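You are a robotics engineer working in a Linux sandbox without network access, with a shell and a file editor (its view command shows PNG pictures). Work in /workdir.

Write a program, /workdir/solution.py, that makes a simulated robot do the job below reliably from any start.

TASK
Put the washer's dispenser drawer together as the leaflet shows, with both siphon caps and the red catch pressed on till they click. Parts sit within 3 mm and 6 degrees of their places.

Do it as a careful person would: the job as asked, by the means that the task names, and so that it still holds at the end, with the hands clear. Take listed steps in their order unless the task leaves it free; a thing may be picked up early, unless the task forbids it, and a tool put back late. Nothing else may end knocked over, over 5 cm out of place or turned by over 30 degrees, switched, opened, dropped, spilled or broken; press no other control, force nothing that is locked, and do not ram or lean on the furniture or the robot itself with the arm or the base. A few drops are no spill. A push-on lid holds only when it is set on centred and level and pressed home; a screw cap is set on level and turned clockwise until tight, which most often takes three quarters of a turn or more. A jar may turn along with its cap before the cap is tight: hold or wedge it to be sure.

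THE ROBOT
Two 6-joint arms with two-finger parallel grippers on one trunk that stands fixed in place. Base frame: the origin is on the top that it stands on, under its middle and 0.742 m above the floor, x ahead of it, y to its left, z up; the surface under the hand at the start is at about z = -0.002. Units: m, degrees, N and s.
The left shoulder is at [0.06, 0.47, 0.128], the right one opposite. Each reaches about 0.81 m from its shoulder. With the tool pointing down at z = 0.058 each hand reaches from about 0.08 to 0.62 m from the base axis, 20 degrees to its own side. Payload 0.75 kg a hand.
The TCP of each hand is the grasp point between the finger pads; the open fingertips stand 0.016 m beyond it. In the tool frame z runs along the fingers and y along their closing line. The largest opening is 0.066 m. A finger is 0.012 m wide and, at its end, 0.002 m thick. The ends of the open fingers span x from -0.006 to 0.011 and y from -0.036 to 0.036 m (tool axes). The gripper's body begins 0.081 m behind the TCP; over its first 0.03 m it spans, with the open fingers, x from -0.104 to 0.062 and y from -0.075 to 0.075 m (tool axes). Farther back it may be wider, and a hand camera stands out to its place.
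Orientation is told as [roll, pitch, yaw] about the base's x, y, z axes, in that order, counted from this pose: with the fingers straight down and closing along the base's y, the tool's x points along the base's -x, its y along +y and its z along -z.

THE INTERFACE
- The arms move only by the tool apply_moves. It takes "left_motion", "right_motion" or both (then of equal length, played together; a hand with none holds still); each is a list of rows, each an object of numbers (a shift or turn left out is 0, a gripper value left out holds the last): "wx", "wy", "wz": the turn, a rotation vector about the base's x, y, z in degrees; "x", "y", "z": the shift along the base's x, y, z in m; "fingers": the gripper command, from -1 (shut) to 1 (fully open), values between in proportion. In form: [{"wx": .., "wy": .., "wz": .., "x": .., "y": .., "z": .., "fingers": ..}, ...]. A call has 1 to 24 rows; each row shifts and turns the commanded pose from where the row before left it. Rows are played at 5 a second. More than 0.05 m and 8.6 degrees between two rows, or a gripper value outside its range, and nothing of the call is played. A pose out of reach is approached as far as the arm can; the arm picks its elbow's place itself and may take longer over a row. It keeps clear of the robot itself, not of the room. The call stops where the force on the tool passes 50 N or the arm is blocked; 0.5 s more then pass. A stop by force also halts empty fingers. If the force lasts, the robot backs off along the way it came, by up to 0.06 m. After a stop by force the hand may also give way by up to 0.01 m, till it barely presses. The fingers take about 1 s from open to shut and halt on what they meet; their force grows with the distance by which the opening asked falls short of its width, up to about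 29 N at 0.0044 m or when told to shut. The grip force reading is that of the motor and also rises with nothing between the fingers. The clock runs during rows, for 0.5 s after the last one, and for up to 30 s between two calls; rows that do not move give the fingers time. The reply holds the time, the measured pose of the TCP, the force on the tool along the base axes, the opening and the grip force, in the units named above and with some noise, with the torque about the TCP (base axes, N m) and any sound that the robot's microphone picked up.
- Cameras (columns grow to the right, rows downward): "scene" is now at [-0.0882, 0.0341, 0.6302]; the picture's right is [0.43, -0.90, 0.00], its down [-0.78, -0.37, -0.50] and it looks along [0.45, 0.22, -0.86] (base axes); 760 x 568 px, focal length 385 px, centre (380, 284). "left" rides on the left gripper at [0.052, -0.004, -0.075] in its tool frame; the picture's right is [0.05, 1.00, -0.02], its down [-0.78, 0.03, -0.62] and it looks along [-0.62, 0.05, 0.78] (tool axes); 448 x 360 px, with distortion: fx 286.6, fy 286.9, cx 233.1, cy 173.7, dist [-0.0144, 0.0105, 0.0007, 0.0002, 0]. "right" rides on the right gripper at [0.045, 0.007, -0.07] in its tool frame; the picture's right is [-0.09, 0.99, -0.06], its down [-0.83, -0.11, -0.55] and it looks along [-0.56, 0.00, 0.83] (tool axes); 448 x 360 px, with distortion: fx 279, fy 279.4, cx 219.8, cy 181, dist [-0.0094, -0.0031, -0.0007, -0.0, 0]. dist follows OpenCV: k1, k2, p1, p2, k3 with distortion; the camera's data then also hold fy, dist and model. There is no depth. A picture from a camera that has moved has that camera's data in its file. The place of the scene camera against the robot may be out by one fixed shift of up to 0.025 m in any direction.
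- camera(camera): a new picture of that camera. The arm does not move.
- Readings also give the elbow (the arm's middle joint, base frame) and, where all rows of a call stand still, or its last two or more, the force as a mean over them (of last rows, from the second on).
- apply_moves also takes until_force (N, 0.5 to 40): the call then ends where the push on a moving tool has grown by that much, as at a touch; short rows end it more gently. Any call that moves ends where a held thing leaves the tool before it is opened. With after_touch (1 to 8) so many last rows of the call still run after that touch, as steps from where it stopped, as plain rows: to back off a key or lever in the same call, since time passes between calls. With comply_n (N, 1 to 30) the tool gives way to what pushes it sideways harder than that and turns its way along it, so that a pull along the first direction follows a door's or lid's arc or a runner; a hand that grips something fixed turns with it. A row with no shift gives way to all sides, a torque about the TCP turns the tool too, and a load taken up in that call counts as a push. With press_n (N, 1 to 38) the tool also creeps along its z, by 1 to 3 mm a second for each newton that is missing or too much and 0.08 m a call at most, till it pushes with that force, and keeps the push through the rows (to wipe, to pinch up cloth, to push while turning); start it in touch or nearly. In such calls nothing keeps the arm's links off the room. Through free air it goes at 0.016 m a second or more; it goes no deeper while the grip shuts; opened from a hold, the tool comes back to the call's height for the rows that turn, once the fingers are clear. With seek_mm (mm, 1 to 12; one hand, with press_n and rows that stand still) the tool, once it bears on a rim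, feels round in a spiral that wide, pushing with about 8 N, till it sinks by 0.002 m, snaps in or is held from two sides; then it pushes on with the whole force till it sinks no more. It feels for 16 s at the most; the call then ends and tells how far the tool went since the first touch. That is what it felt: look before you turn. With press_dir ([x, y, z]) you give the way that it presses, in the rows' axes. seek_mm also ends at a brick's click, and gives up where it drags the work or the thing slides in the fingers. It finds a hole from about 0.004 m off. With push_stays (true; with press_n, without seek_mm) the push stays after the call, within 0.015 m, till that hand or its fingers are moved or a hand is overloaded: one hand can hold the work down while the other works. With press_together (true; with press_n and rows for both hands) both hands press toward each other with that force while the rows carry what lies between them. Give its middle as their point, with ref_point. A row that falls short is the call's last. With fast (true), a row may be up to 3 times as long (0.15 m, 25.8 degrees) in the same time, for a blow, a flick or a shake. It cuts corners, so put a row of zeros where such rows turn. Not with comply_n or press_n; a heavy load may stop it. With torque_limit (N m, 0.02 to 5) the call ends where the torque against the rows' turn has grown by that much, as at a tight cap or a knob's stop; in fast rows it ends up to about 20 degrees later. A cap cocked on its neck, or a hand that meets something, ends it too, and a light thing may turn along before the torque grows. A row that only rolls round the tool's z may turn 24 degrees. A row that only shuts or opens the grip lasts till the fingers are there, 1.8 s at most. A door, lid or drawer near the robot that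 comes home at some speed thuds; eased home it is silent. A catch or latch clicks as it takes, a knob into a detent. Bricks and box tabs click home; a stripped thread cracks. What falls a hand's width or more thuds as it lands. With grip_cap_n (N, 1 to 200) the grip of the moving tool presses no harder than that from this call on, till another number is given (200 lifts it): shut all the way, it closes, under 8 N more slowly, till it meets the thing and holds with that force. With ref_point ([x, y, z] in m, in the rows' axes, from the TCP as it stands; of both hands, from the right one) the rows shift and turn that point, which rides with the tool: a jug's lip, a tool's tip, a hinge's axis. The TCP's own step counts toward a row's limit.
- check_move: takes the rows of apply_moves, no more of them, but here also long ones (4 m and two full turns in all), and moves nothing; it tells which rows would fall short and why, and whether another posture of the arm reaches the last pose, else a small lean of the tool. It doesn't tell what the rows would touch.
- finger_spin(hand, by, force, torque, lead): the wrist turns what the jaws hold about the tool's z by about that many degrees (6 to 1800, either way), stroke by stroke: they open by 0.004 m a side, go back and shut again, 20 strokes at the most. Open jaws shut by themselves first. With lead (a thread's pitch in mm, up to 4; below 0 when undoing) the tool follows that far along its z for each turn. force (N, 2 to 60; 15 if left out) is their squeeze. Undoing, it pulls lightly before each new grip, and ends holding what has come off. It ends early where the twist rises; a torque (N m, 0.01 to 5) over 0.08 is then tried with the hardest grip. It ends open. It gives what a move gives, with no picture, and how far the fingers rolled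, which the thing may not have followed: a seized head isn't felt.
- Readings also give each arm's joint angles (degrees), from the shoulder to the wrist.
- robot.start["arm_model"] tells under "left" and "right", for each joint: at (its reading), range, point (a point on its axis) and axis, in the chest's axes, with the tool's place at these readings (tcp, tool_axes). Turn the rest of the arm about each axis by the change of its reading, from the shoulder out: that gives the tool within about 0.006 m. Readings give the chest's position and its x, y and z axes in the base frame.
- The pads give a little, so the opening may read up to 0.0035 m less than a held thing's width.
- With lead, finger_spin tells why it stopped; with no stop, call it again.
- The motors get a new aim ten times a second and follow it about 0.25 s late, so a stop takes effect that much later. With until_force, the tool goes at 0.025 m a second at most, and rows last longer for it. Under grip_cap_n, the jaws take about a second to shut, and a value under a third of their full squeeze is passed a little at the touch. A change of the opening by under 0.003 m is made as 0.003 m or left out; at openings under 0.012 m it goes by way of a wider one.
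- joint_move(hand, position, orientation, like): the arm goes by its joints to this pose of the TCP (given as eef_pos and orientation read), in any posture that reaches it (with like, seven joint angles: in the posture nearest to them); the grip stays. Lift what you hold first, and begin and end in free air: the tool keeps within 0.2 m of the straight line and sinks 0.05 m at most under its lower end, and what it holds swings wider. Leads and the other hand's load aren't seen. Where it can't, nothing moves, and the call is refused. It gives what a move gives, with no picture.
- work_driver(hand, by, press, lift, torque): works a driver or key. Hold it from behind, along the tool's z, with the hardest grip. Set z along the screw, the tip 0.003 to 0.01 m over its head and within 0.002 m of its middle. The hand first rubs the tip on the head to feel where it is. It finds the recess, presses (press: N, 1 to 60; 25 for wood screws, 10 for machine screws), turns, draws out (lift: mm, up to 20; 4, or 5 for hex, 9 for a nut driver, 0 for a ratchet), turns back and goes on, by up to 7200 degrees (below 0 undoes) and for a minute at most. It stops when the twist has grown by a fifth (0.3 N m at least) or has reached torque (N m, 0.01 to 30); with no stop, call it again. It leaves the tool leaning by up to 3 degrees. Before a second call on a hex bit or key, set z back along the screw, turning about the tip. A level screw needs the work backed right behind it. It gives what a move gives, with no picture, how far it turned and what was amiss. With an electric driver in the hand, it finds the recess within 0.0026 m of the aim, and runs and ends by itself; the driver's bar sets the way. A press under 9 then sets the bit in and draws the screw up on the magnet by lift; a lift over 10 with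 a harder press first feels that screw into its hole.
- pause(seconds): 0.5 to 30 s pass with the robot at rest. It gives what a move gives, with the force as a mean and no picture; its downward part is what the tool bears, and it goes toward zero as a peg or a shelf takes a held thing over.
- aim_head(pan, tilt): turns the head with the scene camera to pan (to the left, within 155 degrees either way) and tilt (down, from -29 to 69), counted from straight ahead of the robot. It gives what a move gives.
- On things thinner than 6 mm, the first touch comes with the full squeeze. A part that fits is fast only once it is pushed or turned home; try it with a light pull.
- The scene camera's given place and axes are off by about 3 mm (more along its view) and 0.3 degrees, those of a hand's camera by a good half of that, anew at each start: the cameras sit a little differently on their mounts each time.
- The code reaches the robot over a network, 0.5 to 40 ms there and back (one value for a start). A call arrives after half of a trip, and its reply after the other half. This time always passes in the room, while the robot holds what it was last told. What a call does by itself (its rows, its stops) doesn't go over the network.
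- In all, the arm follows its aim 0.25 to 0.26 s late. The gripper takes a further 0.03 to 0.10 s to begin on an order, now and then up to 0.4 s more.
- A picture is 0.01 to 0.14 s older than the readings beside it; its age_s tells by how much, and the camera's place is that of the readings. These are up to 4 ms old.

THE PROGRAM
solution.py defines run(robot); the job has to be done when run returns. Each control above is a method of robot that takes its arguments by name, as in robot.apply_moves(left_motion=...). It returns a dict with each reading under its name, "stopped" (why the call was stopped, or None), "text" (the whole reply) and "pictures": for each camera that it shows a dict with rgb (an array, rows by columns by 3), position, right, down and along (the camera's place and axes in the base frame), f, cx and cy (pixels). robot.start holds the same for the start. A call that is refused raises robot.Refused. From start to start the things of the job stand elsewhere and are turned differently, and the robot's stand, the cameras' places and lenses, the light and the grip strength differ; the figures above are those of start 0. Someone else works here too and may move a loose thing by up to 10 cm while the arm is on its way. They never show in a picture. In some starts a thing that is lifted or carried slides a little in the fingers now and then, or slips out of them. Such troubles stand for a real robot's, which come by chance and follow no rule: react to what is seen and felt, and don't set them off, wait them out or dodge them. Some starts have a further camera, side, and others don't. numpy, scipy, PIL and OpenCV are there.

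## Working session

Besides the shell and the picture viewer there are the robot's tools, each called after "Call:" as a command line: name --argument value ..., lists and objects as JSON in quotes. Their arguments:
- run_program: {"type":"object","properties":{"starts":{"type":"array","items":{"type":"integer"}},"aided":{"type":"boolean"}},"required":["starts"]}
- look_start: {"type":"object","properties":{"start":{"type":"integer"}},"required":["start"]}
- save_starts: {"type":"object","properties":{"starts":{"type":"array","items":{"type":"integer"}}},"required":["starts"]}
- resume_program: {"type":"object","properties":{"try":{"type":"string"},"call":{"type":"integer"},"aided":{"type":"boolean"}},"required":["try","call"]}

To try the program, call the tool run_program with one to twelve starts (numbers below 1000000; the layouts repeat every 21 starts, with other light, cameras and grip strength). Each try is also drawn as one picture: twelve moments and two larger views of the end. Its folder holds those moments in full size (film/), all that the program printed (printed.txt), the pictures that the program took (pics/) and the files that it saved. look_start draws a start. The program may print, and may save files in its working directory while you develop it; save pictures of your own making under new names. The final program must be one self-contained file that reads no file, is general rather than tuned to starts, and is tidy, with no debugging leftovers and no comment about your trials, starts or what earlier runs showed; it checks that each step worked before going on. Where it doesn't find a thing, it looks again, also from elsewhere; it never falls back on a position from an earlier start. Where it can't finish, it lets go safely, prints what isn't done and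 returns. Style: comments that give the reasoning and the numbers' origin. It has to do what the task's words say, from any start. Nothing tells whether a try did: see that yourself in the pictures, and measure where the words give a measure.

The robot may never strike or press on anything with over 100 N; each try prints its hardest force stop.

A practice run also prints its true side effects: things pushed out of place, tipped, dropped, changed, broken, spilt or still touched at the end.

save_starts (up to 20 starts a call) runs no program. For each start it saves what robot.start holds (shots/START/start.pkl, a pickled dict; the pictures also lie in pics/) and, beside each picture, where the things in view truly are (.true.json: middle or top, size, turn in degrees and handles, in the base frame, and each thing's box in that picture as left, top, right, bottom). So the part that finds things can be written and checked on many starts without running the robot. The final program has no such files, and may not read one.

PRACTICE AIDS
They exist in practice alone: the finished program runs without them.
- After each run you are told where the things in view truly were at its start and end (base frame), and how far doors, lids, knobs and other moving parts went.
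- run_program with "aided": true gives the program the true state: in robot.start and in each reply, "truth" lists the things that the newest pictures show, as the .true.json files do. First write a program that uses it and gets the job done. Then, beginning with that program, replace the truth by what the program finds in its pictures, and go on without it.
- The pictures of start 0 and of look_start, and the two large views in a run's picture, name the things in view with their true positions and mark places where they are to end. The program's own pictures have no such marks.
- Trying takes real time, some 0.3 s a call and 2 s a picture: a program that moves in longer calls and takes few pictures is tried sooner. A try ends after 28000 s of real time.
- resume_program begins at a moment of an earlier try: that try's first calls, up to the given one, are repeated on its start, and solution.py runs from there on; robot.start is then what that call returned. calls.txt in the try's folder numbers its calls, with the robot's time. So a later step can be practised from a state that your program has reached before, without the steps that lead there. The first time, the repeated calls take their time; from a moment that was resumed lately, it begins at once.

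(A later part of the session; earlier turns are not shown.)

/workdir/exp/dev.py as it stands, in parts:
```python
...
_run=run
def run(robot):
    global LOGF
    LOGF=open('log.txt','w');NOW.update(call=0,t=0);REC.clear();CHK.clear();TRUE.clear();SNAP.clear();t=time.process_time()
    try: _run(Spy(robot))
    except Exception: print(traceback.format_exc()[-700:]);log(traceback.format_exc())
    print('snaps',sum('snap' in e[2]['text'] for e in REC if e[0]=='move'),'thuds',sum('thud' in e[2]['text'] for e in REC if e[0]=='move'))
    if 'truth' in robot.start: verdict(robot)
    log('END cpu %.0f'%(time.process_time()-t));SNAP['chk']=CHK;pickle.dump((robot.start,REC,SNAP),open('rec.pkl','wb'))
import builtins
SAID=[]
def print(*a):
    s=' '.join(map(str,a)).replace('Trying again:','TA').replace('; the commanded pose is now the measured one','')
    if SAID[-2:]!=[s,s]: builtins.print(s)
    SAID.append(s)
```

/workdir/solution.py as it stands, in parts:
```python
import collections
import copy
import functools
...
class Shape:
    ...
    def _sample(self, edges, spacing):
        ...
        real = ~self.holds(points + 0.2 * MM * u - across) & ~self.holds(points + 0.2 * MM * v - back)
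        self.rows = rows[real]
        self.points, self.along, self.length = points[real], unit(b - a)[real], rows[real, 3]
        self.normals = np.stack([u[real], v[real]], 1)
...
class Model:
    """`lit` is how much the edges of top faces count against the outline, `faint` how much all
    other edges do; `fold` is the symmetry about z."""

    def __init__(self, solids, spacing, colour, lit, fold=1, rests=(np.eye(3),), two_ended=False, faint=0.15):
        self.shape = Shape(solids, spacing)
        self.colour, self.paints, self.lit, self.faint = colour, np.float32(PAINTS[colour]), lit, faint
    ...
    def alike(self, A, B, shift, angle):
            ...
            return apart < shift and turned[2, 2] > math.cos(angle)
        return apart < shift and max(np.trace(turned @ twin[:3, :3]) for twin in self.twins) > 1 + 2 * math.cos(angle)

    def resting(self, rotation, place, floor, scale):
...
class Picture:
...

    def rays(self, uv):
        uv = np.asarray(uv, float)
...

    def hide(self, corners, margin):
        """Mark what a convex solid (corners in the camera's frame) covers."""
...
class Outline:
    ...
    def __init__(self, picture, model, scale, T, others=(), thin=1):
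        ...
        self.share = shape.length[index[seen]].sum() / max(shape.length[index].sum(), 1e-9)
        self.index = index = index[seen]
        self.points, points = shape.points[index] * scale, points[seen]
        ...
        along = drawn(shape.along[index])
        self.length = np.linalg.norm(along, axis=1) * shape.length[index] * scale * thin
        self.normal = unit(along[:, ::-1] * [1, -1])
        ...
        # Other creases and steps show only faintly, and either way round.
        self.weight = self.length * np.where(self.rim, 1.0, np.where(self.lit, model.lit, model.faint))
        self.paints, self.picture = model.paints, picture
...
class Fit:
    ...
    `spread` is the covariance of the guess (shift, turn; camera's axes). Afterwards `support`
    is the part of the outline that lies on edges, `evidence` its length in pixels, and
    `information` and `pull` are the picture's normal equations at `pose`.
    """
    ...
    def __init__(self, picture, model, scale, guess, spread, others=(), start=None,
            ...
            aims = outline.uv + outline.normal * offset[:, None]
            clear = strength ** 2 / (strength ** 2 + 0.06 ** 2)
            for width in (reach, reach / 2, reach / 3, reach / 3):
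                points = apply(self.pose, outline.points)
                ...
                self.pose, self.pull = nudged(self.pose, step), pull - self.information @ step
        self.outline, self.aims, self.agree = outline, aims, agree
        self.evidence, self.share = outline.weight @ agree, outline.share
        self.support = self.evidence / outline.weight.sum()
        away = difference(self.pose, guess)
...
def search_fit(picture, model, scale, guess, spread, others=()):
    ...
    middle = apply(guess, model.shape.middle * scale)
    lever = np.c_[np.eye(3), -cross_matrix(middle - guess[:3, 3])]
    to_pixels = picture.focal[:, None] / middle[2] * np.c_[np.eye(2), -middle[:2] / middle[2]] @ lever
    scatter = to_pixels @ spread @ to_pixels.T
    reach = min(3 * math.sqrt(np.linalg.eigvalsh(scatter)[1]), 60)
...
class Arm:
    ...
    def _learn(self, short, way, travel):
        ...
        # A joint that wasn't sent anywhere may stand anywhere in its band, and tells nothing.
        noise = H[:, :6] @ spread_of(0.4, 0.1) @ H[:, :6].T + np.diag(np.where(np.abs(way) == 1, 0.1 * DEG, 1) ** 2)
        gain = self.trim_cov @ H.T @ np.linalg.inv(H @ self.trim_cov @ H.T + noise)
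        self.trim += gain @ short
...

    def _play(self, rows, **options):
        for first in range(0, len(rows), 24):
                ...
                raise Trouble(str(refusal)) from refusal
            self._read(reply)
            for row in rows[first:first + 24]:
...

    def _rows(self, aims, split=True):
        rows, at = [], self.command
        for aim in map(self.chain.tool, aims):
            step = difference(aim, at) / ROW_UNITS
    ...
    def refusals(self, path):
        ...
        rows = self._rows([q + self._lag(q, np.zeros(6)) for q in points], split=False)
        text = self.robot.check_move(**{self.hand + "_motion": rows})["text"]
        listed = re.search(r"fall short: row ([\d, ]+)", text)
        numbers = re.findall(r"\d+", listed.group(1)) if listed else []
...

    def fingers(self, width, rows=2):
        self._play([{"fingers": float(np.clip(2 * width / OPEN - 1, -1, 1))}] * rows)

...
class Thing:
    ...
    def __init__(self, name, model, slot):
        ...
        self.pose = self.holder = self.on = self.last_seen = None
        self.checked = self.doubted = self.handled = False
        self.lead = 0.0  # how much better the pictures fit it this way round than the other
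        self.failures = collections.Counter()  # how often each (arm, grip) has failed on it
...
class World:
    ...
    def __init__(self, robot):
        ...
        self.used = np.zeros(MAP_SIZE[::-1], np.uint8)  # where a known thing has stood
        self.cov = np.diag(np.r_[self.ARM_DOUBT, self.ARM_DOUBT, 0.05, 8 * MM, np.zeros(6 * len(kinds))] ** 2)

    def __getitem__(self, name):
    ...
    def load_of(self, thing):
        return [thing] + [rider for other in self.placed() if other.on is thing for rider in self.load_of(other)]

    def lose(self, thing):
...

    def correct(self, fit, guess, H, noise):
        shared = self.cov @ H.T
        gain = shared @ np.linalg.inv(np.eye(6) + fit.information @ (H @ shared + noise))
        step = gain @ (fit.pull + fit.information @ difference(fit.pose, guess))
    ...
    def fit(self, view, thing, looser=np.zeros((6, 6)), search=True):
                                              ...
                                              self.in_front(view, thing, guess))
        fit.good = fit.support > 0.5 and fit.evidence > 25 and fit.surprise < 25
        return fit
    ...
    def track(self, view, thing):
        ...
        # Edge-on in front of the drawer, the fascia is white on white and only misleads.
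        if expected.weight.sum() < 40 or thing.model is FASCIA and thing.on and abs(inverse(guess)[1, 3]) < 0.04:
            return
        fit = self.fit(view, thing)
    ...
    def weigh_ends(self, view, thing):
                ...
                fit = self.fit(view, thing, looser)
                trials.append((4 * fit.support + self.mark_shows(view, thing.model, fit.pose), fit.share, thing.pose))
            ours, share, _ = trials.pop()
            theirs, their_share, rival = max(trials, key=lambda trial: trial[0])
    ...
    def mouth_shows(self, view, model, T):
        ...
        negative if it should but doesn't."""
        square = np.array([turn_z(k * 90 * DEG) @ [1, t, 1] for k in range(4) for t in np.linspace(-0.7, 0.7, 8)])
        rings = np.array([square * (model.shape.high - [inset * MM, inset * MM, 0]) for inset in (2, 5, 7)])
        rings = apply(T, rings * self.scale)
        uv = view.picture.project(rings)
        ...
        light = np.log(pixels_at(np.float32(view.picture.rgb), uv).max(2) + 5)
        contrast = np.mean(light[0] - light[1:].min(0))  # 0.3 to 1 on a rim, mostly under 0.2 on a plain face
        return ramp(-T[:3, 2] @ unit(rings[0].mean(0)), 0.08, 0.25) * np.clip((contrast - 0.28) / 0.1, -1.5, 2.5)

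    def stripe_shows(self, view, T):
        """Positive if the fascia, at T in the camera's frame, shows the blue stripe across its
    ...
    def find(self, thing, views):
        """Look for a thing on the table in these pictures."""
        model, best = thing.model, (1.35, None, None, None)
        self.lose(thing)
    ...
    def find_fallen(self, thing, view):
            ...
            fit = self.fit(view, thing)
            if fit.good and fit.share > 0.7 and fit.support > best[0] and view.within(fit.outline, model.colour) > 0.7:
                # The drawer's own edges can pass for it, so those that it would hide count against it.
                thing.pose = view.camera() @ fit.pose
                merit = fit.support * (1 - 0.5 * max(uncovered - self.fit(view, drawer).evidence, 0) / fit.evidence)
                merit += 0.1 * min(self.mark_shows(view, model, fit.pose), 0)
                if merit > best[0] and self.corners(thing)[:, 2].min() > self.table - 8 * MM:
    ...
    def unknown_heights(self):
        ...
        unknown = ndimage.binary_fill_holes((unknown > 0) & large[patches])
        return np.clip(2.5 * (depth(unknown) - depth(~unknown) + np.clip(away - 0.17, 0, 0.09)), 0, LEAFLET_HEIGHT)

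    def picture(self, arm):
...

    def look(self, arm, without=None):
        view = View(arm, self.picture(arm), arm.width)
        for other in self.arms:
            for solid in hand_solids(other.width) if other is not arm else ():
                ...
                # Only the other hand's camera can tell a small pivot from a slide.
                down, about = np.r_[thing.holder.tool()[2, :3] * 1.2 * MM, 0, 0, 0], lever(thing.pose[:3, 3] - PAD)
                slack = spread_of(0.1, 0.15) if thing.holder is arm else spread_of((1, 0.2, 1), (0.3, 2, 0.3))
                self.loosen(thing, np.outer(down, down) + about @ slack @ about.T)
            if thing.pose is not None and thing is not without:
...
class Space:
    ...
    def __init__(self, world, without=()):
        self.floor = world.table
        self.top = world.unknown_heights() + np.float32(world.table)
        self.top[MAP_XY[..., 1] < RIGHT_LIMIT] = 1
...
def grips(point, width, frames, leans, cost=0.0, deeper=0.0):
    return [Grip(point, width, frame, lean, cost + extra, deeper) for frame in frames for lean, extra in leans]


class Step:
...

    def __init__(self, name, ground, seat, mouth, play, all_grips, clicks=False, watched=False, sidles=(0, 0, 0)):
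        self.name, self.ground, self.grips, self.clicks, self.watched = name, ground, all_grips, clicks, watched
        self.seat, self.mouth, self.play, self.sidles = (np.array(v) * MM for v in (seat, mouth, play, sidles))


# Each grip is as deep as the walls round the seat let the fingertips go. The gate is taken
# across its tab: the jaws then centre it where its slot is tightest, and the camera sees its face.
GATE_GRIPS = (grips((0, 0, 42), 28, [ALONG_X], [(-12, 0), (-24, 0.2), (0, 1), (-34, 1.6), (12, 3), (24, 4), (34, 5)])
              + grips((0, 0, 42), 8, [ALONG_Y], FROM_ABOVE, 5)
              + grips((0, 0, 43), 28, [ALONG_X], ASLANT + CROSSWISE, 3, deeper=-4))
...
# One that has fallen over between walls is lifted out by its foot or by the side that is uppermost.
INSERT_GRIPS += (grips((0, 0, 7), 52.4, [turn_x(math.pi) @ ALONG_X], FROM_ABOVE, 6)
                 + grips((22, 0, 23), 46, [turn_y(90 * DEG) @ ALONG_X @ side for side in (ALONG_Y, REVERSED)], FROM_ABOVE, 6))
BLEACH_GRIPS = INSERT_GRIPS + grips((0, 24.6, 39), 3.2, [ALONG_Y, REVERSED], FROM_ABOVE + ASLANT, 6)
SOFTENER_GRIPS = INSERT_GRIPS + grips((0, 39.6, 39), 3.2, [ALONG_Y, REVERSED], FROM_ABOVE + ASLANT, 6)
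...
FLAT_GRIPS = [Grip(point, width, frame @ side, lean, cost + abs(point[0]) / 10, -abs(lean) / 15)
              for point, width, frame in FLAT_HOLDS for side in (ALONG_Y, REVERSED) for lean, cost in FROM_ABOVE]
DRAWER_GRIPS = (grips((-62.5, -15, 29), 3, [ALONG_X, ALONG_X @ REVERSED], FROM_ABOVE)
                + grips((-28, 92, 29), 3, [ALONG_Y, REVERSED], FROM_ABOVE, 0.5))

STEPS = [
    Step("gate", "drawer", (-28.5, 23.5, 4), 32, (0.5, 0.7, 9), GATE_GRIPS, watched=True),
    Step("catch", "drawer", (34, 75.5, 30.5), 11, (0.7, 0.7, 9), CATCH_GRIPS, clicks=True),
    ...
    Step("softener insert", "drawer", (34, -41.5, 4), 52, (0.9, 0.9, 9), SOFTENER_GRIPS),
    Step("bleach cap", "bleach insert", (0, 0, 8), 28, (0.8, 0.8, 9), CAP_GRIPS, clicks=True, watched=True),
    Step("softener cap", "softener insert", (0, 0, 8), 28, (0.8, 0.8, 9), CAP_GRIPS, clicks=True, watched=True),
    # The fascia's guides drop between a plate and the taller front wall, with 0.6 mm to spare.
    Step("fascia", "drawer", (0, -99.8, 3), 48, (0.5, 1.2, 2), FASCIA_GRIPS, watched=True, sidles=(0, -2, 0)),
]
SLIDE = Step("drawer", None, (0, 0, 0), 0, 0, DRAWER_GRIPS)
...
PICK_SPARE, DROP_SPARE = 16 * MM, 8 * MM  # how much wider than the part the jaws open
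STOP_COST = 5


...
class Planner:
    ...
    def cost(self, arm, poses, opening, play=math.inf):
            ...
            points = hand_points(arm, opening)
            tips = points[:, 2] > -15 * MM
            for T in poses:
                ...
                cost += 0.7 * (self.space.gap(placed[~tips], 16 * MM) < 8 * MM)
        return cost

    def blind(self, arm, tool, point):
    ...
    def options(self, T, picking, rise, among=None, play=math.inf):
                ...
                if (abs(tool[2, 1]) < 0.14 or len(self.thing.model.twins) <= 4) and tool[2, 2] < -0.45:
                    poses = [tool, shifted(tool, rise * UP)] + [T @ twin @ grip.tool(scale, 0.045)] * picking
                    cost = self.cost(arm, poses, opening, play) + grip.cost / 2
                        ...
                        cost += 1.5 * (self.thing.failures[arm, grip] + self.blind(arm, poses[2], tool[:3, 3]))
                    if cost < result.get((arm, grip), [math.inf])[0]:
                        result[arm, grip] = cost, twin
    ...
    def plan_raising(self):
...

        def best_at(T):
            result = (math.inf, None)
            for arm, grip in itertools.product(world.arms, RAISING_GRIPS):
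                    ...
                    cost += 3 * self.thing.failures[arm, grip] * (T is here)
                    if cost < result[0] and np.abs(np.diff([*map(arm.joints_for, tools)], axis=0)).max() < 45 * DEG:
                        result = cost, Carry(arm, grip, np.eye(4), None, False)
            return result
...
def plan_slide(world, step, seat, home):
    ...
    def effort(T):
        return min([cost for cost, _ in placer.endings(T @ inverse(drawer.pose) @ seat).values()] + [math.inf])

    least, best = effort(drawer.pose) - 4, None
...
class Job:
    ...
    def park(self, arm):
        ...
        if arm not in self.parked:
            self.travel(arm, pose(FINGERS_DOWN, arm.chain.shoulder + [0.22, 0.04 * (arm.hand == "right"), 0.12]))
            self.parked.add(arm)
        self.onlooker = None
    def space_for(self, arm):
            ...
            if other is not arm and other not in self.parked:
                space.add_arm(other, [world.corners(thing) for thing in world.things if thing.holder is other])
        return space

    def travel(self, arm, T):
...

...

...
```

```bash
cd /workdir/tmp; python - <<'E'
from ed import edit
edit('a','import collections\n','''"""Puts the washer's dispenser drawer together in the leaflet's order: gate, catch, the two
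inserts, the two siphon caps, fascia.

The fits have about a millimetre of play, while the arms' readings are millimetres and degrees
off. So everything is steered by the hands' cameras: the edges of simple models of the parts are
fitted to each picture, and one filter keeps both the parts' poses and the arms' errors.

Job.advance looks at how things stand and does the one thing that a step needs next: search,
pick, turn the part over, insert or press. Whatever goes wrong raises Trouble and leads back
there, so a part that was moved or has slipped is simply found and taken again.
"""

import collections
''')
edit('b','        self.rows = rows[real]\n','')
edit('c','''rests=(np.eye(3),), two_ended=False, faint=0.15):''','''rests=(np.eye(3),),
                 two_ended=False, faint=0.15):''',
'''other edges do; `fold` is the symmetry about z."""''','''other edges do; `fold` is the symmetry about z. `rests` are the ways that it can lie, the
    steadiest first. A `two_ended` part has to be told from itself turned round."""''',
'''        return apart < shift and max(np.trace(turned @ twin[:3, :3]) for twin in self.twins) > 1 + 2 * math.cos(angle)
''','''        trace = max(np.trace(turned @ twin[:3, :3]) for twin in self.twins)
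        return apart < shift and trace > 1 + 2 * math.cos(angle)
''')
edit('d',('    def rays(self','    def hide('),'','self.index = index = index[seen]','index = index[seen]',
'        self.length = np.linalg.norm(along','        length = np.linalg.norm(along','self.weight = self.length *','self.weight = length *',
'''        self.outline, self.aims, self.agree = outline, aims, agree
        self.evidence, self.share = outline.weight @ agree, outline.share
''','''        self.outline, self.evidence, self.share = outline, outline.weight @ agree, outline.share
''',
'''    is the part of the outline that lies on edges, `evidence` its length in pixels, and
    `information` and `pull` are the picture's normal equations at `pose`.''',
'''    is the part of the visible outline that lies on edges, `evidence` its length in pixels,
    `surprise` the squared distance from the guess in standard deviations, and `information`
    and `pull` are the picture's normal equations at `pose`.''',
'''            clear = strength ** 2 / (strength ** 2 + 0.06 ** 2)
''','''            clear = strength ** 2 / (strength ** 2 + 0.06 ** 2)  # a step of 6 % may be just grain
''',
'''    lever = np.c_[np.eye(3), -cross_matrix(middle - guess[:3, 3])]
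    to_pixels = picture.focal[:, None] / middle[2] * np.c_[np.eye(2), -middle[:2] / middle[2]] @ lever
''','''    across = np.c_[np.eye(2), -middle[:2] / middle[2]] @ lever(middle - guess[:3, 3])[:3]
    to_pixels = picture.focal[:, None] / middle[2] * across
''')
edit('e','''        noise = H[:, :6] @ spread_of(0.4, 0.1) @ H[:, :6].T + np.diag(np.where(np.abs(way) == 1, 0.1 * DEG, 1) ** 2)
''','''        vague = np.where(np.abs(way) == 1, 0.1 * DEG, 1)
        noise = H[:, :6] @ spread_of(0.4, 0.1) @ H[:, :6].T + np.diag(vague ** 2)
''','def fingers(self, width, rows=2):','def fingers(self, width):','-1, 1))}] * rows)','-1, 1))}] * 2)',
'''    def _rows(self, aims, split=True):
''','''    def _rows(self, aims, split=True):
        """Rows to these joint aims, each within the interface's 0.05 m and 8.6 degrees."""
''',
'''        text = self.robot.check_move(**{self.hand + "_motion": rows})["text"]
''','''        text = self._call(self.robot.check_move, rows)["text"]
''',
('    def _play(self','            self._read(reply)'),'''    def _call(self, control, rows, **options):
        try:
            return control(**{self.hand + "_motion": rows}, **options)
        except self.robot.Refused as refusal:
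            raise Trouble(str(refusal)) from refusal

    def _play(self, rows, **options):
        for first in range(0, len(rows), 24):  # a call takes 24 rows at most
            reply = self._call(self.robot.apply_moves, rows[first:first + 24], **options)
''')
edit('g','''        self.cov = np.diag(np.r_[self.ARM_DOUBT, self.ARM_DOUBT, 0.05, 8 * MM, np.zeros(6 * len(kinds))] ** 2)
''','''        # Sizes vary by some percent, and the table's height by about a centimetre.
        doubts = np.r_[self.ARM_DOUBT, self.ARM_DOUBT, 0.05, 8 * MM, np.zeros(6 * len(kinds))]
        self.cov = np.diag(doubts ** 2)
''','''        return [thing] + [rider for other in self.placed() if other.on is thing for rider in self.load_of(other)]
''','''        """A thing and all that sits on it."""
        return sum((self.load_of(other) for other in self.placed() if other.on is thing), [thing])
''','''        if expected.weight.sum() < 40 or thing.model is FASCIA and thing.on and abs(inverse(guess)[1, 3]) < 0.04:
''','''        edge_on = thing.model is FASCIA and thing.on and abs(inverse(guess)[1, 3]) < 0.04
        if edge_on or expected.weight.sum() < 40:
''','''                trials.append((4 * fit.support + self.mark_shows(view, thing.model, fit.pose), fit.share, thing.pose))
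''','''                merit = 4 * fit.support + self.mark_shows(view, thing.model, fit.pose)
                trials.append((merit, fit.share, thing.pose))
''',('        square = np.array([turn_z(k','        rings = apply'),'''        side = np.linspace([1, -0.7, 1], [1, 0.7, 1], 8)
        square = np.vstack([side @ turn_z(angle * DEG) for angle in (0, 90, 180, 270)])
        # One ring lies on the 3 mm wide rim, two lie inside it.
        rings = np.array([square * (model.shape.high - [mm * MM, mm * MM, 0]) for mm in (2, 5, 7)])
''',('        contrast = np.mean(light[0]','    def stripe_shows'),'''        contrast = np.mean(light[0] - light[1:].min(0))  # 0.3 to 1 on a rim, up to 0.25 on a plain face
        facing = -T[:3, 2] @ unit(rings[0].mean(0))
        return ramp(facing, 0.08, 0.25) * np.clip((contrast - 0.28) / 0.1, -1.5, 2.5)

''','''            if fit.good and fit.share > 0.7 and fit.support > best[0] and view.within(fit.outline, model.colour) > 0.7:
''','''            promising = fit.good and fit.share > 0.7 and fit.support > best[0]
            if promising and view.within(fit.outline, model.colour) > 0.7:
''','''                merit = fit.support * (1 - 0.5 * max(uncovered - self.fit(view, drawer).evidence, 0) / fit.evidence)
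''','''                hidden = max(uncovered - self.fit(view, drawer).evidence, 0)
                merit = fit.support * (1 - 0.5 * hidden / fit.evidence)
''','''        return np.clip(2.5 * (depth(unknown) - depth(~unknown) + np.clip(away - 0.17, 0, 0.09)), 0, LEAFLET_HEIGHT)
''','''        berth = np.clip(away - 0.17, 0, 0.09)
        return np.clip(2.5 * (depth(unknown) - depth(~unknown) + berth), 0, LEAFLET_HEIGHT)
''',('                down, about = np.r_[thing.holder.tool()[2, :3] * 1.2','                self.loosen(thing, np.outer'),
'''                own = thing.holder is arm
                slack = spread_of(0.1, 0.15) if own else spread_of((1, 0.2, 1), (0.3, 2, 0.3))
                down = np.r_[thing.holder.tool()[2, :3] * 1.2 * MM, 0, 0, 0]
                about = lever(thing.pose[:3, 3] - PAD)
''',
'''        fit.good = fit.support''','''        # Half of the outline has to be there, and within five standard deviations of its place.
        fit.good = fit.support''',
'''    def correct(self, fit, guess, H, noise):
''','''    def correct(self, fit, guess, H, noise):
        """The Kalman step, in a form that allows for a picture telling only part of a pose."""
''',
'''    def look(self, arm, without=None):
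''','''    def look(self, arm, without=None):
        """Take a picture with this hand's camera and bring all that it shows up to date."""
''',
'''        """Look for a thing on the table in these pictures."""
''','''        """Look for a thing on the table in these pictures. Its colour and its edges each score up
        to 1, and together they have to reach two thirds of that."""
''',
'''        self.checked = self.doubted = self.handled = False
''','''        self.checked = False  # a close picture has confirmed it
        self.doubted = False  # a picture has missed it since
        self.handled = False  # it has been in a hand, so it may have fallen
''')
edit('h','        self.floor = world.table\n','')
edit('i','''    return [Grip(point, width, frame, lean, cost + extra, deeper) for frame in frames for lean, extra in leans]
''','''    return [Grip(point, width, frame, lean, cost + extra, deeper)
            for frame in frames for lean, extra in leans]
''',('    def __init__(self, name, ground, seat','\n\n# Each grip is as deep'),'''    def __init__(self, name, ground, seat, mouth, play, all_grips,
                 clicks=False, watched=False, sidles=(0, 0, 0)):
        self.name, self.ground, self.grips = name, ground, all_grips
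        self.seat, self.mouth, self.play = np.array(seat) * MM, mouth * MM, np.array(play) * MM
        self.clicks, self.watched, self.sidles = clicks, watched, np.array(sidles) * MM
''','''GATE_GRIPS = (grips((0, 0, 42), 28, [ALONG_X], [(-12, 0), (-24, 0.2), (0, 1), (-34, 1.6), (12, 3), (24, 4), (34, 5)])
''','''GATE_LEANS = [(-12, 0), (-24, 0.2), (0, 1), (-34, 1.6), (12, 3), (24, 4), (34, 5)]
GATE_GRIPS = (grips((0, 0, 42), 28, [ALONG_X], GATE_LEANS)
''',('INSERT_GRIPS += (grips((0, 0, 7)','BLEACH_GRIPS ='),'''ON_ITS_SIDE = turn_y(90 * DEG) @ ALONG_X
INSERT_GRIPS += (grips((0, 0, 7), 52.4, [turn_x(math.pi) @ ALONG_X], FROM_ABOVE, 6)
                 + grips((22, 0, 23), 46, [ON_ITS_SIDE, ON_ITS_SIDE @ REVERSED], FROM_ABOVE, 6))
''','''              for point, width, frame in FLAT_HOLDS for side in (ALONG_Y, REVERSED) for lean, cost in FROM_ABOVE]
''','''              for point, width, frame in FLAT_HOLDS for side in (ALONG_Y, REVERSED)
              for lean, cost in FROM_ABOVE]
''',('STEPS = [','    Step("gate"'),'''# The order is the leaflet's. Seats and rims follow from the measures in drawer_model, and the play
# is what those measures leave between each part and its seat (9 where it doesn't matter).
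STEPS = [
''',('    Step("bleach cap"',"    # The fascia's guides"),'''    Step("bleach cap", "bleach insert", (0, 0, 8), 28, (0.8, 0.8, 9), CAP_GRIPS,
         clicks=True, watched=True),
    Step("softener cap", "softener insert", (0, 0, 8), 28, (0.8, 0.8, 9), CAP_GRIPS,
         clicks=True, watched=True),
''','FASCIA_GRIPS, watched=True, sidles','FASCIA_GRIPS,\n         watched=True, sidles',
('            tips = points[:, 2] > -15 * MM','        return cost\n'),'''            in_front = points[:, 2] > -15 * MM  # the fingertips have to pass closer than the rest
            for T in poses:
                tips, rest = apply(T, points[in_front]), apply(T, points[~in_front])
                if self.space.gap(tips, 0) < 0.5 * MM or self.space.gap(rest, 4 * MM) < 4 * MM:
                    return math.inf
                cost += 0.7 * (self.space.gap(tips, 4 * MM) < 0.5 * MM)
                cost += 0.7 * (self.space.gap(rest, 16 * MM) < 8 * MM)
''',('                    poses = [tool, shifted(tool, rise * UP)]','                    if cost < result.get'),'''                    approach = T @ twin @ grip.tool(scale, 0.045)
                    poses = [tool, shifted(tool, rise * UP)] + [approach] * picking
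                    cost = self.cost(arm, poses, opening, play) + grip.cost / 2
                    if picking and cost < math.inf:
                        cost += 1.5 * self.thing.failures[arm, grip]
                        cost += 1.5 * self.blind(arm, approach, tool[:3, 3])
''','''                    if cost < result[0] and np.abs(np.diff([*map(arm.joints_for, tools)], axis=0)).max() < 45 * DEG:
''','''                    if cost < result[0] and smooth(arm, tools):
''','''        def best_at(T):
''','''        def smooth(arm, tools):
            return np.abs(np.diff([arm.joints_for(T) for T in tools], axis=0)).max() < 45 * DEG

        def best_at(T):
''','''        return min([cost for cost, _ in placer.endings(T @ inverse(drawer.pose) @ seat).values()] + [math.inf])
''','''        endings = placer.endings(T @ inverse(drawer.pose) @ seat)
        return min((cost for cost, _ in endings.values()), default=math.inf)
''','STOP_COST = 5\n','STOP_COST = 5  # in the units of Arm.strain, where 4 is a joint close to its limit\n')
edit('k','''            self.travel(arm, pose(FINGERS_DOWN, arm.chain.shoulder + [0.22, 0.04 * (arm.hand == "right"), 0.12]))
''','''            off_the_wall = 0.04 * (arm.hand == "right")
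            self.travel(arm, pose(FINGERS_DOWN, arm.chain.shoulder + [0.22, off_the_wall, 0.12]))
''','''                space.add_arm(other, [world.corners(thing) for thing in world.things if thing.holder is other])
''','''                load = world.held_by(other)
                space.add_arm(other, [world.corners(load)] if load else [])
''','''                if space.gap(apply(U, points), 16 * MM) > 22 * MM or arm.strain(arm.joints_for(higher)) == math.inf:
''','''                clear = space.gap(apply(U, points), 16 * MM) > 22 * MM  # the soft arm trails and sags
                if clear or arm.strain(arm.joints_for(higher)) == math.inf:
''','''                   for arm in arms or world.arms for cost, q in viewpoints(arm, space, target, distance, tilts)]
''','''                   for arm in arms or world.arms
                   for cost, q in viewpoints(arm, space, target, distance, tilts)]
''','''        abreast, across = np.cross(holder.tool()[:3, 1], UP), unit(self.world.middle(self.world["drawer"]) - target)
''','''        abreast = np.cross(holder.tool()[:3, 1], UP)
        across = unit(self.world.middle(self.world["drawer"]) - target)
''','''                return sum(4 * max(way @ other, 0) ** 4 for other in ways) - 6 * min(abs(way @ telling), 0.7)
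''','''                repeated = sum(max(way @ other, 0) ** 4 for other in ways)
                return 4 * repeated - 6 * min(abs(way @ telling), 0.7)
''','''            arm.move(shifted(arm.tool(), (descent.mouth + 0.02 - descent.miss()[2]) * UP), 0.008, free=False)
''','''            lift = descent.mouth + 0.02 - descent.miss()[2]
            arm.move(shifted(arm.tool(), lift * UP), 0.008, free=False)
''','''            way = turn_z(yaw * DEG) @ FINGERS_DOWN @ turn_y(lean * DEG), np.array([4.5 - 5 * np.sign(lean), 0, 16.5]) * MM
''','''            lowest = np.array([4.5 - 5 * np.sign(lean), 0, 16.5]) * MM  # of the 10 mm wide fingertip
            way = turn_z(yaw * DEG) @ FINGERS_DOWN @ turn_y(lean * DEG), lowest
''','''            if unpressed:
                self.press(step)
''','''            if unpressed:
                self.press(step)
            elif step.clicks:
                print("The %s sits in its place and was pressed hard, but no click was heard." % step.name)
''',
'''    def survey(self):
''','''    def survey(self):
        """Picture the whole table with both hands' cameras, and find the things in those pictures."""
''',
'''    def insert(self, step, carry):
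''','''    def insert(self, step, carry):
        """Bring the held part over its seat, line it up by sight, lower it and let go."""
''',
('def run(robot):',''),'''def run(robot):
    job = Job(robot)
    try:
        persist(job.survey, 3)
        for step in STEPS:
            # A step takes two to four turns; the rest is for parts that are moved or slip.
            persist(functools.partial(job.advance, step), 20)
            job.done.append(step)
    except Impossible as reason:
        undone = ", ".join(step.name for step in STEPS if step not in job.done)
        print("Not fitted (%s): %s" % (reason, undone))
    try:
        persist(job.finish, 3)
    except Impossible:
        print("The hands couldn't be taken clear.")
''')
E
cd ..; ./build.sh; python tmp/unused.py; awk 'length($0)>108' solution.py; ./build.sh exp/dev.py
```

```text
2426 solution.py
['.__getitem__', '_', 'run', '.__init__']
2520 solution.py
```

```bash
cd /workdir/tmp; python - <<'E'
from ed import edit
edit('k','The %s sits in its place and was pressed hard, but no click was heard.','The %s sits in its place, but no click was heard.','self.presses < 2','self.presses < 3')
E
cd ..; ./build.sh exp/dev.py
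```

```text
2520 solution.py
```

Call:
run_program --starts '[218,140,141,142,143,144,145,146,155,159,160,176]' --aided true

```text
start 218: the program ran to its end; ended at 764 s after 649 calls; force stops 0; side effects: none; picture: runs/028_start218/film.png
truly, at the start (base frame, m): dispenser drawer middle [0.447, 0.187, 0.028], turned 47.0 degrees; softener insert middle [0.26, 0.245, 0.023], turned -63.0 degrees; bleach insert middle [0.234, 0.541, 0.023], turned -10.0 degrees; liquid gate middle [0.401, -0.057, 0.032], turned -119.0 degrees; fascia panel middle [0.148, -0.122, 0.034], turned -173.0 degrees; softener siphon cap middle [0.35, 0.51, 0.01], turned -23.0 degrees; bleach siphon cap middle [0.271, 0.118, 0.01], turned 62.0 degrees; release catch middle [0.289, -0.097, 0.008], turned 29.0 degrees; dispenser drawer leaflet middle [0.679, 0.217, 0.128], turned -91.0 degrees
truly, at the end (base frame, m): dispenser drawer middle [0.431, 0.22, 0.028], turned 27.0 degrees; softener insert middle [0.482, 0.198, 0.027], turned 27.0 degrees; bleach insert middle [0.449, 0.263, 0.027], turned 117.0 degrees; liquid gate middle [0.394, 0.227, 0.03], turned -153.0 degrees; fascia panel middle [0.478, 0.129, 0.037], turned 27.0 degrees; softener siphon cap middle [0.482, 0.198, 0.039], turned 58.0 degrees; bleach siphon cap middle [0.449, 0.263, 0.039], turned -154.0 degrees; release catch middle [0.427, 0.304, 0.041], turned -153.0 degrees
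snaps 3 thuds 0
VERDICT ok

start 140: the program ran to its end; ended at 694 s after 577 calls; force stops 0; side effects: none; picture: runs/028_start140/film.png
truly, at the start (base frame, m): dispenser drawer middle [0.375, 0.205, 0.022], turned -174.0 degrees; softener insert middle [0.262, 0.417, 0.017], turned 101.0 degrees; bleach insert middle [0.083, 0.255, 0.017], turned 67.0 degrees; liquid gate middle [0.299, -0.071, 0.026], turned 122.0 degrees; fascia panel middle [0.204, -0.26, 0.029], turned 104.0 degrees; bleach siphon cap middle [0.423, -0.127, 0.004], turned -154.0 degrees; release catch middle [0.301, 0.043, 0.002], turned -10.0 degrees; slotted block middle [0.299, -0.071, 0.003], turned -58.0 degrees; dispenser drawer leaflet middle [0.653, 0.104, 0.119], turned -87.0 degrees
truly, at the end (base frame, m): dispenser drawer middle [0.376, 0.206, 0.022], turned -174.0 degrees; softener insert middle [0.337, 0.245, 0.021], turned -174.0 degrees; bleach insert middle [0.345, 0.171, 0.021], turned -173.0 degrees; liquid gate middle [0.409, 0.185, 0.024], turned 7.0 degrees; fascia panel middle [0.364, 0.31, 0.032], turned -174.0 degrees; softener siphon cap middle [0.337, 0.245, 0.034], turned -173.0 degrees; bleach siphon cap middle [0.345, 0.171, 0.034], turned -174.0 degrees; release catch middle [0.35, 0.124, 0.036], turned -173.0 degrees; descaler sachets box middle [0.556, 0.578, 0.069], turned -98.0 degrees; slotted block middle [0.299, -0.071, 0.003], turned -58.0 degrees
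snaps 3 thuds 0
VERDICT ok

start 141: the program ran to its end; ended at 730 s after 640 calls; force stops 0; side effects: none; picture: runs/028_start141/film.png
truly, at the start (base frame, m): dispenser drawer middle [0.4, 0.105, 0.027], turned 104.0 degrees; softener insert middle [0.186, 0.289, 0.022], turned 86.0 degrees; bleach insert middle [0.083, 0.293, 0.022], turned 123.0 degrees; liquid gate middle [0.352, -0.08, 0.031], turned 89.0 degrees; fascia panel middle [0.168, -0.227, 0.034], turned -38.0 degrees; softener siphon cap middle [0.204, 0.04, 0.009], turned -86.0 degrees; bleach siphon cap middle [0.358, 0.242, 0.009], turned 92.0 degrees; release catch middle [0.43, 0.3, 0.007], turned -139.0 degrees; slotted block middle [0.352, -0.08, 0.008], turned -91.0 degrees; dispenser drawer leaflet middle [0.609, 0.154, 0.123], turned -84.0 degrees; descaler sachets box middle [0.512, 0.674, 0.075], turned -117.0 degrees
truly, at the end (base frame, m): dispenser drawer middle [0.371, 0.125, 0.027], turned 102.0 degrees; softener insert middle [0.406, 0.168, 0.026], turned 102.0 degrees; bleach insert middle [0.333, 0.153, 0.026], turned 102.0 degrees; liquid gate middle [0.354, 0.091, 0.029], turned 102.0 degrees; fascia panel middle [0.472, 0.148, 0.037], turned 102.0 degrees; softener siphon cap middle [0.406, 0.168, 0.039], turned 177.0 degrees; bleach siphon cap middle [0.333, 0.153, 0.039], turned -158.0 degrees; release catch middle [0.287, 0.143, 0.041], turned 102.0 degrees; descaler sachets box middle [0.512, 0.674, 0.075], turned -117.0 degrees; slotted block middle [0.351, -0.08, 0.008], turned -91.0 degrees
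snaps 3 thuds 0
VERDICT ok

start 142: the program ran to its end; ended at 809 s after 681 calls; force stops 0; side effects: none; picture: runs/028_start142/film.png
truly, at the start (base frame, m): dispenser drawer middle [0.181, 0.09, 0.02], turned 175.0 degrees; softener insert middle [0.313, -0.103, 0.015], turned 4.0 degrees; bleach insert middle [0.27, 0.329, 0.015], turned 40.0 degrees; liquid gate middle [0.368, 0.031, 0.024], turned -115.0 degrees; fascia panel middle [0.146, -0.169, 0.026], turned 33.0 degrees; softener siphon cap middle [0.066, 0.313, 0.003], turned -31.0 degrees; bleach siphon cap middle [0.297, 0.239, 0.003], turned -91.0 degrees; release catch middle [0.308, -0.293, 0.001], turned 91.0 degrees
truly, at the end (base frame, m): dispenser drawer middle [0.182, 0.085, 0.02], turned 175.0 degrees; softener insert middle [0.152, 0.128, 0.019], turned 175.0 degrees; bleach insert middle [0.146, 0.057, 0.019], turned 85.0 degrees; liquid gate middle [0.209, 0.059, 0.022], turned 175.0 degrees; fascia panel middle [0.191, 0.184, 0.029], turned 175.0 degrees; softener siphon cap middle [0.152, 0.128, 0.031], turned 30.0 degrees; bleach siphon cap middle [0.146, 0.057, 0.031], turned -20.0 degrees; release catch middle [0.142, 0.013, 0.033], turned -6.0 degrees; descaler sachets box middle [0.618, 0.658, 0.053], turned -46.0 degrees
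snaps 3 thuds 0
VERDICT ok

start 143: the program ran to its end; ended at 709 s after 618 calls; force stops 0; side effects: none; picture: runs/028_start143/film.png
truly, at the start (base frame, m): dispenser drawer middle [0.265, 0.147, 0.028], turned 97.0 degrees; softener insert middle [0.339, -0.078, 0.023], turned 140.0 degrees; bleach insert middle [0.282, 0.313, 0.023], turned -133.0 degrees; liquid gate middle [0.04, 0.12, 0.032], turned 17.0 degrees; fascia panel middle [0.126, -0.293, 0.035], turned 120.0 degrees; softener siphon cap middle [0.095, 0.267, 0.009], turned 4.0 degrees; bleach siphon cap middle [0.01, 0.293, 0.009], turned -31.0 degrees; descaler sachets box middle [0.522, 0.572, 0.078], turned -133.0 degrees; dispenser drawer leaflet middle [0.507, 0.159, 0.136], turned -91.0 degrees
truly, at the end (base frame, m): dispenser drawer middle [0.265, 0.145, 0.028], turned 97.0 degrees; softener insert middle [0.306, 0.186, 0.027], turned 97.0 degrees; bleach insert middle [0.229, 0.177, 0.027], turned -174.0 degrees; liquid gate middle [0.243, 0.112, 0.03], turned -83.0 degrees; fascia panel middle [0.371, 0.158, 0.038], turned 97.0 degrees; softener siphon cap middle [0.306, 0.186, 0.04], turned 171.0 degrees; bleach siphon cap middle [0.229, 0.177, 0.04], turned 170.0 degrees; release catch middle [0.181, 0.172, 0.042], turned 97.0 degrees; descaler sachets box middle [0.522, 0.572, 0.078], turned -133.0 degrees; dispenser drawer leaflet middle [0.507, 0.159, 0.136], turned -91.0 degrees
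snaps 3 thuds 0
VERDICT ok

start 144: the program ran to its end; ended at 609 s after 546 calls; force stops 0; side effects: none; picture: runs/028_start144/film.png
truly, at the start (base frame, m): dispenser drawer middle [0.416, 0.211, 0.024], turned -12.0 degrees; softener insert middle [0.203, 0.023, 0.019], turned 156.0 degrees; bleach insert middle [0.361, 0.359, 0.019], turned -52.0 degrees; liquid gate middle [0.466, 0.048, 0.028], turned 57.0 degrees; fascia panel middle [0.115, 0.007, 0.03], turned -62.0 degrees; softener siphon cap middle [0.269, 0.146, 0.007], turned 80.0 degrees; bleach siphon cap middle [0.245, 0.324, 0.007], turned -11.0 degrees; release catch middle [0.425, -0.124, 0.006], turned -144.0 degrees; slotted block middle [0.466, 0.048, 0.007], turned -123.0 degrees; dispenser drawer leaflet middle [0.658, 0.191, 0.138], turned -91.0 degrees; descaler sachets box middle [0.651, 0.664, 0.083], turned -41.0 degrees
truly, at the end (base frame, m): dispenser drawer middle [0.419, 0.211, 0.024], turned -13.0 degrees; softener insert middle [0.442, 0.165, 0.023], turned -13.0 degrees; bleach insert middle [0.457, 0.232, 0.023], turned -103.0 degrees; liquid gate middle [0.397, 0.239, 0.026], turned 167.0 degrees; fascia panel middle [0.398, 0.119, 0.033], turned -13.0 degrees; softener siphon cap middle [0.442, 0.165, 0.034], turned 78.0 degrees; bleach siphon cap middle [0.457, 0.232, 0.034], turned 61.0 degrees; release catch middle [0.466, 0.274, 0.036], turned -12.0 degrees
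snaps 3 thuds 0
VERDICT ok

start 145: the program ran to its end; ended at 758 s after 607 calls; force stops 0; side effects: none; picture: runs/028_start145/film.png
truly, at the start (base frame, m): dispenser drawer middle [0.202, -0.062, 0.021], turned 173.0 degrees; softener insert middle [0.198, 0.267, 0.016], turned -45.0 degrees; bleach insert middle [0.139, 0.158, 0.016], turned 139.0 degrees; liquid gate middle [0.369, -0.036, 0.024], turned -98.0 degrees; fascia panel middle [0.485, -0.02, 0.027], turned 70.0 degrees; softener siphon cap middle [0.39, 0.328, 0.004], turned -96.0 degrees; bleach siphon cap middle [0.307, 0.203, 0.004], turned 134.0 degrees; release catch middle [0.206, 0.078, 0.002], turned 174.0 degrees; slotted block middle [0.369, -0.036, 0.003], turned -99.0 degrees; dispenser drawer leaflet middle [0.66, -0.056, 0.13], turned -99.0 degrees
truly, at the end (base frame, m): dispenser drawer middle [0.205, -0.074, 0.021], turned 174.0 degrees; softener insert middle [0.177, -0.031, 0.02], turned 174.0 degrees; bleach insert middle [0.169, -0.1, 0.02], turned -96.0 degrees; fascia panel middle [0.215, 0.023, 0.03], turned 174.0 degrees; softener siphon cap middle [0.177, -0.031, 0.031], turned 24.0 degrees; release catch middle [0.164, -0.143, 0.033], turned -7.0 degrees
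snaps 3 thuds 0
VERDICT ok

start 146: the program ran to its end; ended at 806 s after 689 calls; force stops 0; side effects: none; picture: runs/028_start146/film.png
truly, at the start (base frame, m): dispenser drawer middle [0.226, 0.1, 0.022], turned 107.0 degrees; softener insert middle [0.462, 0.161, 0.017], turned 86.0 degrees; bleach insert middle [0.445, 0.285, 0.017], turned 129.0 degrees; liquid gate middle [0.351, -0.054, 0.026], turned 76.0 degrees; fascia panel middle [0.183, -0.11, 0.029], turned 3.0 degrees; softener siphon cap middle [0.332, 0.317, 0.003], turned 175.0 degrees; bleach siphon cap middle [0.42, 0.093, 0.003], turned 12.0 degrees; release catch middle [0.284, 0.235, 0.002], turned -39.0 degrees; slotted block middle [0.351, -0.054, 0.003], turned -104.0 degrees; dispenser drawer leaflet middle [0.638, 0.127, 0.13], turned -87.0 degrees
truly, at the end (base frame, m): dispenser drawer middle [0.227, 0.093, 0.022], turned 107.0 degrees; softener insert middle [0.258, 0.14, 0.021], turned 107.0 degrees; bleach insert middle [0.185, 0.117, 0.021], turned -163.0 degrees; liquid gate middle [0.211, 0.056, 0.024], turned -72.0 degrees; fascia panel middle [0.329, 0.124, 0.032], turned 107.0 degrees; softener siphon cap middle [0.258, 0.14, 0.034], turned 3.0 degrees; bleach siphon cap middle [0.185, 0.117, 0.034], turned 164.0 degrees; release catch middle [0.138, 0.103, 0.036], turned -73.0 degrees
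TA the fascia isn't where it was
snaps 3 thuds 0
VERDICT ok

start 155: the program ran to its end; ended at 755 s after 634 calls; force stops 0; side effects: none; picture: runs/028_start155/film.png
truly, at the start (base frame, m): dispenser drawer middle [0.447, 0.187, 0.028], turned 47.0 degrees; softener insert middle [0.26, 0.245, 0.023], turned -63.0 degrees; bleach insert middle [0.234, 0.541, 0.023], turned -10.0 degrees; liquid gate middle [0.401, -0.057, 0.032], turned -119.0 degrees; fascia panel middle [0.148, -0.122, 0.034], turned -173.0 degrees; softener siphon cap middle [0.349, 0.51, 0.01], turned -23.0 degrees; bleach siphon cap middle [0.271, 0.118, 0.01], turned 62.0 degrees; release catch middle [0.289, -0.097, 0.008], turned 29.0 degrees
truly, at the end (base frame, m): dispenser drawer middle [0.433, 0.217, 0.028], turned 26.0 degrees; softener insert middle [0.482, 0.194, 0.027], turned 26.0 degrees; bleach insert middle [0.451, 0.259, 0.027], turned 116.0 degrees; liquid gate middle [0.397, 0.225, 0.03], turned -154.0 degrees; fascia panel middle [0.478, 0.126, 0.037], turned 26.0 degrees; softener siphon cap middle [0.482, 0.194, 0.039], turned -171.0 degrees; bleach siphon cap middle [0.451, 0.259, 0.039], turned -155.0 degrees; release catch middle [0.43, 0.301, 0.041], turned -154.0 degrees
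snaps 3 thuds 0
VERDICT ok

start 159: the program ran to its end; ended at 746 s after 629 calls; force stops 0; side effects: none; picture: runs/028_start159/film.png
truly, at the start (base frame, m): dispenser drawer middle [0.386, 0.205, 0.021], turned -95.0 degrees; softener insert middle [0.217, -0.085, 0.016], turned 159.0 degrees; bleach insert middle [0.301, 0.382, 0.016], turned 142.0 degrees; liquid gate middle [0.233, 0.16, 0.025], turned 82.0 degrees; fascia panel middle [0.117, 0.015, 0.028], turned -94.0 degrees; softener siphon cap middle [0.304, -0.061, 0.003], turned -63.0 degrees; bleach siphon cap middle [0.335, 0.073, 0.003], turned 86.0 degrees; slotted block middle [0.233, 0.16, 0.003], turned -98.0 degrees; dispenser drawer leaflet middle [0.614, 0.121, 0.119], turned -94.0 degrees; descaler sachets box middle [0.583, 0.638, 0.027], turned -87.0 degrees
truly, at the end (base frame, m): dispenser drawer middle [0.395, 0.201, 0.021], turned -94.0 degrees; softener insert middle [0.35, 0.169, 0.02], turned 86.0 degrees; bleach insert middle [0.424, 0.163, 0.02], turned -94.0 degrees; liquid gate middle [0.421, 0.229, 0.023], turned -94.0 degrees; fascia panel middle [0.292, 0.209, 0.031], turned -94.0 degrees; softener siphon cap middle [0.35, 0.169, 0.033], turned -56.0 degrees; bleach siphon cap middle [0.424, 0.163, 0.033], turned 56.0 degrees; release catch middle [0.47, 0.161, 0.035], turned 85.0 degrees; slotted block middle [0.233, 0.16, 0.003], turned -98.0 degrees; descaler sachets box middle [0.583, 0.638, 0.027], turned -87.0 degrees
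snaps 3 thuds 0
VERDICT ok

start 160: the program ran to its end; ended at 744 s after 631 calls; force stops 0; side effects: none; picture: runs/028_start160/film.png
truly, at the start (base frame, m): dispenser drawer middle [0.138, 0.118, 0.022], turned -164.0 degrees; softener insert middle [0.285, -0.009, 0.016], turned 173.0 degrees; bleach insert middle [0.262, 0.411, 0.016], turned -161.0 degrees; liquid gate middle [0.22, 0.314, 0.026], turned -28.0 degrees; fascia panel middle [0.372, -0.027, 0.028], turned 84.0 degrees; softener siphon cap middle [0.27, 0.142, 0.004], turned -70.0 degrees; bleach siphon cap middle [0.198, 0.424, 0.004], turned -88.0 degrees; release catch middle [0.135, -0.022, 0.002], turned 166.0 degrees; slotted block middle [0.22, 0.314, 0.003], turned 152.0 degrees; dispenser drawer leaflet middle [0.52, 0.182, 0.118], turned -93.0 degrees; descaler sachets box middle [0.429, 0.726, 0.077], turned -91.0 degrees
truly, at the end (base frame, m): dispenser drawer middle [0.138, 0.117, 0.022], turned -164.0 degrees; softener insert middle [0.094, 0.149, 0.021], turned 16.0 degrees; bleach insert middle [0.114, 0.077, 0.021], turned 16.0 degrees; liquid gate middle [0.174, 0.101, 0.024], turned 16.0 degrees; fascia panel middle [0.111, 0.216, 0.031], turned -164.0 degrees; softener siphon cap middle [0.094, 0.149, 0.033], turned -165.0 degrees; bleach siphon cap middle [0.114, 0.077, 0.033], turned 7.0 degrees; release catch middle [0.125, 0.033, 0.035], turned -164.0 degrees; slotted block middle [0.22, 0.314, 0.003], turned 152.0 degrees; descaler sachets box middle [0.429, 0.726, 0.077], turned -91.0 degrees; dispenser drawer leaflet middle [0.52, 0.182, 0.118], turned -93.0 degrees
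snaps 3 thuds 0
VERDICT ok

start 176: the program ran to its end; ended at 696 s after 578 calls; force stops 0; side effects: none; picture: runs/028_start176/film.png
truly, at the start (base frame, m): dispenser drawer middle [0.447, 0.187, 0.028], turned 47.0 degrees; softener insert middle [0.26, 0.245, 0.023], turned -63.0 degrees; bleach insert middle [0.234, 0.541, 0.023], turned -10.0 degrees; liquid gate middle [0.401, -0.057, 0.032], turned -119.0 degrees; fascia panel middle [0.148, -0.122, 0.034], turned -173.0 degrees; softener siphon cap middle [0.349, 0.511, 0.01], turned -23.0 degrees; bleach siphon cap middle [0.27, 0.117, 0.01], turned 62.0 degrees; dispenser drawer leaflet middle [0.679, 0.217, 0.128], turned -91.0 degrees
truly, at the end (base frame, m): dispenser drawer middle [0.432, 0.218, 0.028], turned 27.0 degrees; softener insert middle [0.482, 0.196, 0.027], turned 27.0 degrees; bleach insert middle [0.45, 0.261, 0.027], turned 117.0 degrees; liquid gate middle [0.395, 0.226, 0.03], turned -153.0 degrees; fascia panel middle [0.478, 0.127, 0.037], turned 27.0 degrees; softener siphon cap middle [0.482, 0.196, 0.039], turned -170.0 degrees; bleach siphon cap middle [0.45, 0.261, 0.039], turned -154.0 degrees; release catch middle [0.428, 0.302, 0.041], turned -154.0 degrees
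snaps 3 thuds 0
VERDICT ok
```

```bash
cd /workdir; rm -rf src_028; cp -r src src_028; ls runs/026_start218/pics | grep png | sed 's/_left.png/l/;s/_right.png/r/' | awk '$0+0>480' | tr '\n' ' '; cd tmp;  export OMP_NUM_THREADS=1 OPENBLAS_NUM_THREADS=1; python tries.py 28
```

```text
481l 482r 488l 506l 511l 517l 520l 527l 536l 537r 539l 540r 549l 550r 554l 555r 557l 558r 566l 567r 571l 572r 574l 575r 583l 584r 587l 588r 591l 592r 594l 595r 605l 606r 609l 610r 613l 614r 617l 618r 628l 629r 632l 633r 636l 637r 639l 640r 647l 648r 651l 652r 654l 655r 659l 660r 662l 663r 673l 674r 676l 677r 680l 681r 683l 684r 693l 694r 699l 700r 702l 703r 712l 713r 715l 716r 718l 719r 729l 739l 746l 748l 755l 764l 765r 768l 769r 775l 776r 797l 798r 804l 822l 829r 835l 837l 848l 854l 863r 865r 872r 875r 883r 893l 895l 902l 912l 913r 916l 917r 930l 931r 948l 949r 140 | ga:L-12 in | ca:R45 snap in | bi:L0 in | si:L0 in | bc:R-90 stop bc:L40 in snap | sc:L90 stop sc:L40 in snap | fa:R0 stop fa:L0 in end 470
141 | ga:L-34 in | ca:L40 in P snap | bi:L0 in | si:L0 in | bc:L90 stop bc:L40 in P snap | sc:L35 in P snap | dr:L12 | fa:R0 stop fa:L12 in end 537
142 | ga:L-12 in | ca:R-90 stop ca:L40 in P snap | bi:L0 in | si:L24 in | bc:L40 in P snap | sc:L0 stop sc:L40 in P snap | fa:R0 stop fa:L0 in end 560
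143 | ga:L-12 in | ca:R75 stop ca:L40 in P snap | bi:L0 in | si:L-24 in | bc:L90 stop bc:L40 in snap | sc:L45 in P snap | fa:R12 stop fa:L12 in end 517
144 | ga:L-12 in | ca:L45 snap in | bi:L0 in | si:L0 in | bc:L90 stop bc:L40 in P snap | sc:L45 in P snap | fa:L0 in end 451
145 | ga:R-12 in | ca:L90 stop ca:L35 in P snap | bi:L24 in | si:L12 in | bc:L-50 in P snap | sc:L40 in snap | fa:R24 stop fa:L0 in end 507
146 | ga:L-24 in | ca:L90 stop ca:L40 x7 x8 in P snap | bi:L0 in | si:L0 in | bc:L90 stop bc:L40 in snap | sc:L-50 in P snap | fa:R0 stop fa:L12 [499 fascia isn't where it was] fa:L0 in end 571
155 | ga:L-24 in | ca:R40 stop ca:L0 in P snap | bi:L0 in | si:L-12 in | bc:L40 in P snap | sc:L40 in snap | dr:L0 | fa:R0 stop fa:L34 in end 524
159 | ga:L-12 in | ca:L90 stop ca:L35 x12 in P snap | bi:L0 in | si:L12 in | bc:L90 stop bc:L40 snap in | sc:R-90 stop sc:L40 snap in | fa:L-12 in end 515
160 | ga:L-12 in | ca:L90 stop ca:R40 in P snap | bi:L0 in | si:L0 in | bc:L63 stop bc:L40 in P snap | sc:L40 in P snap | fa:L12 in end 529
176 | ga:L-24 in | ca:R40 stop ca:L0 in snap | bi:L0 in | si:L-12 in | bc:L40 in snap | sc:L40 snap in | dr:L0 | fa:R0 stop fa:L34 in end 474
218 | ga:L-24 in | ca:R40 stop ca:L0 in P snap | bi:L0 in | si:L-12 in | bc:L40 in P snap | sc:L40 in P snap | dr:L0 | fa:R0 stop fa:L34 in end 542
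```

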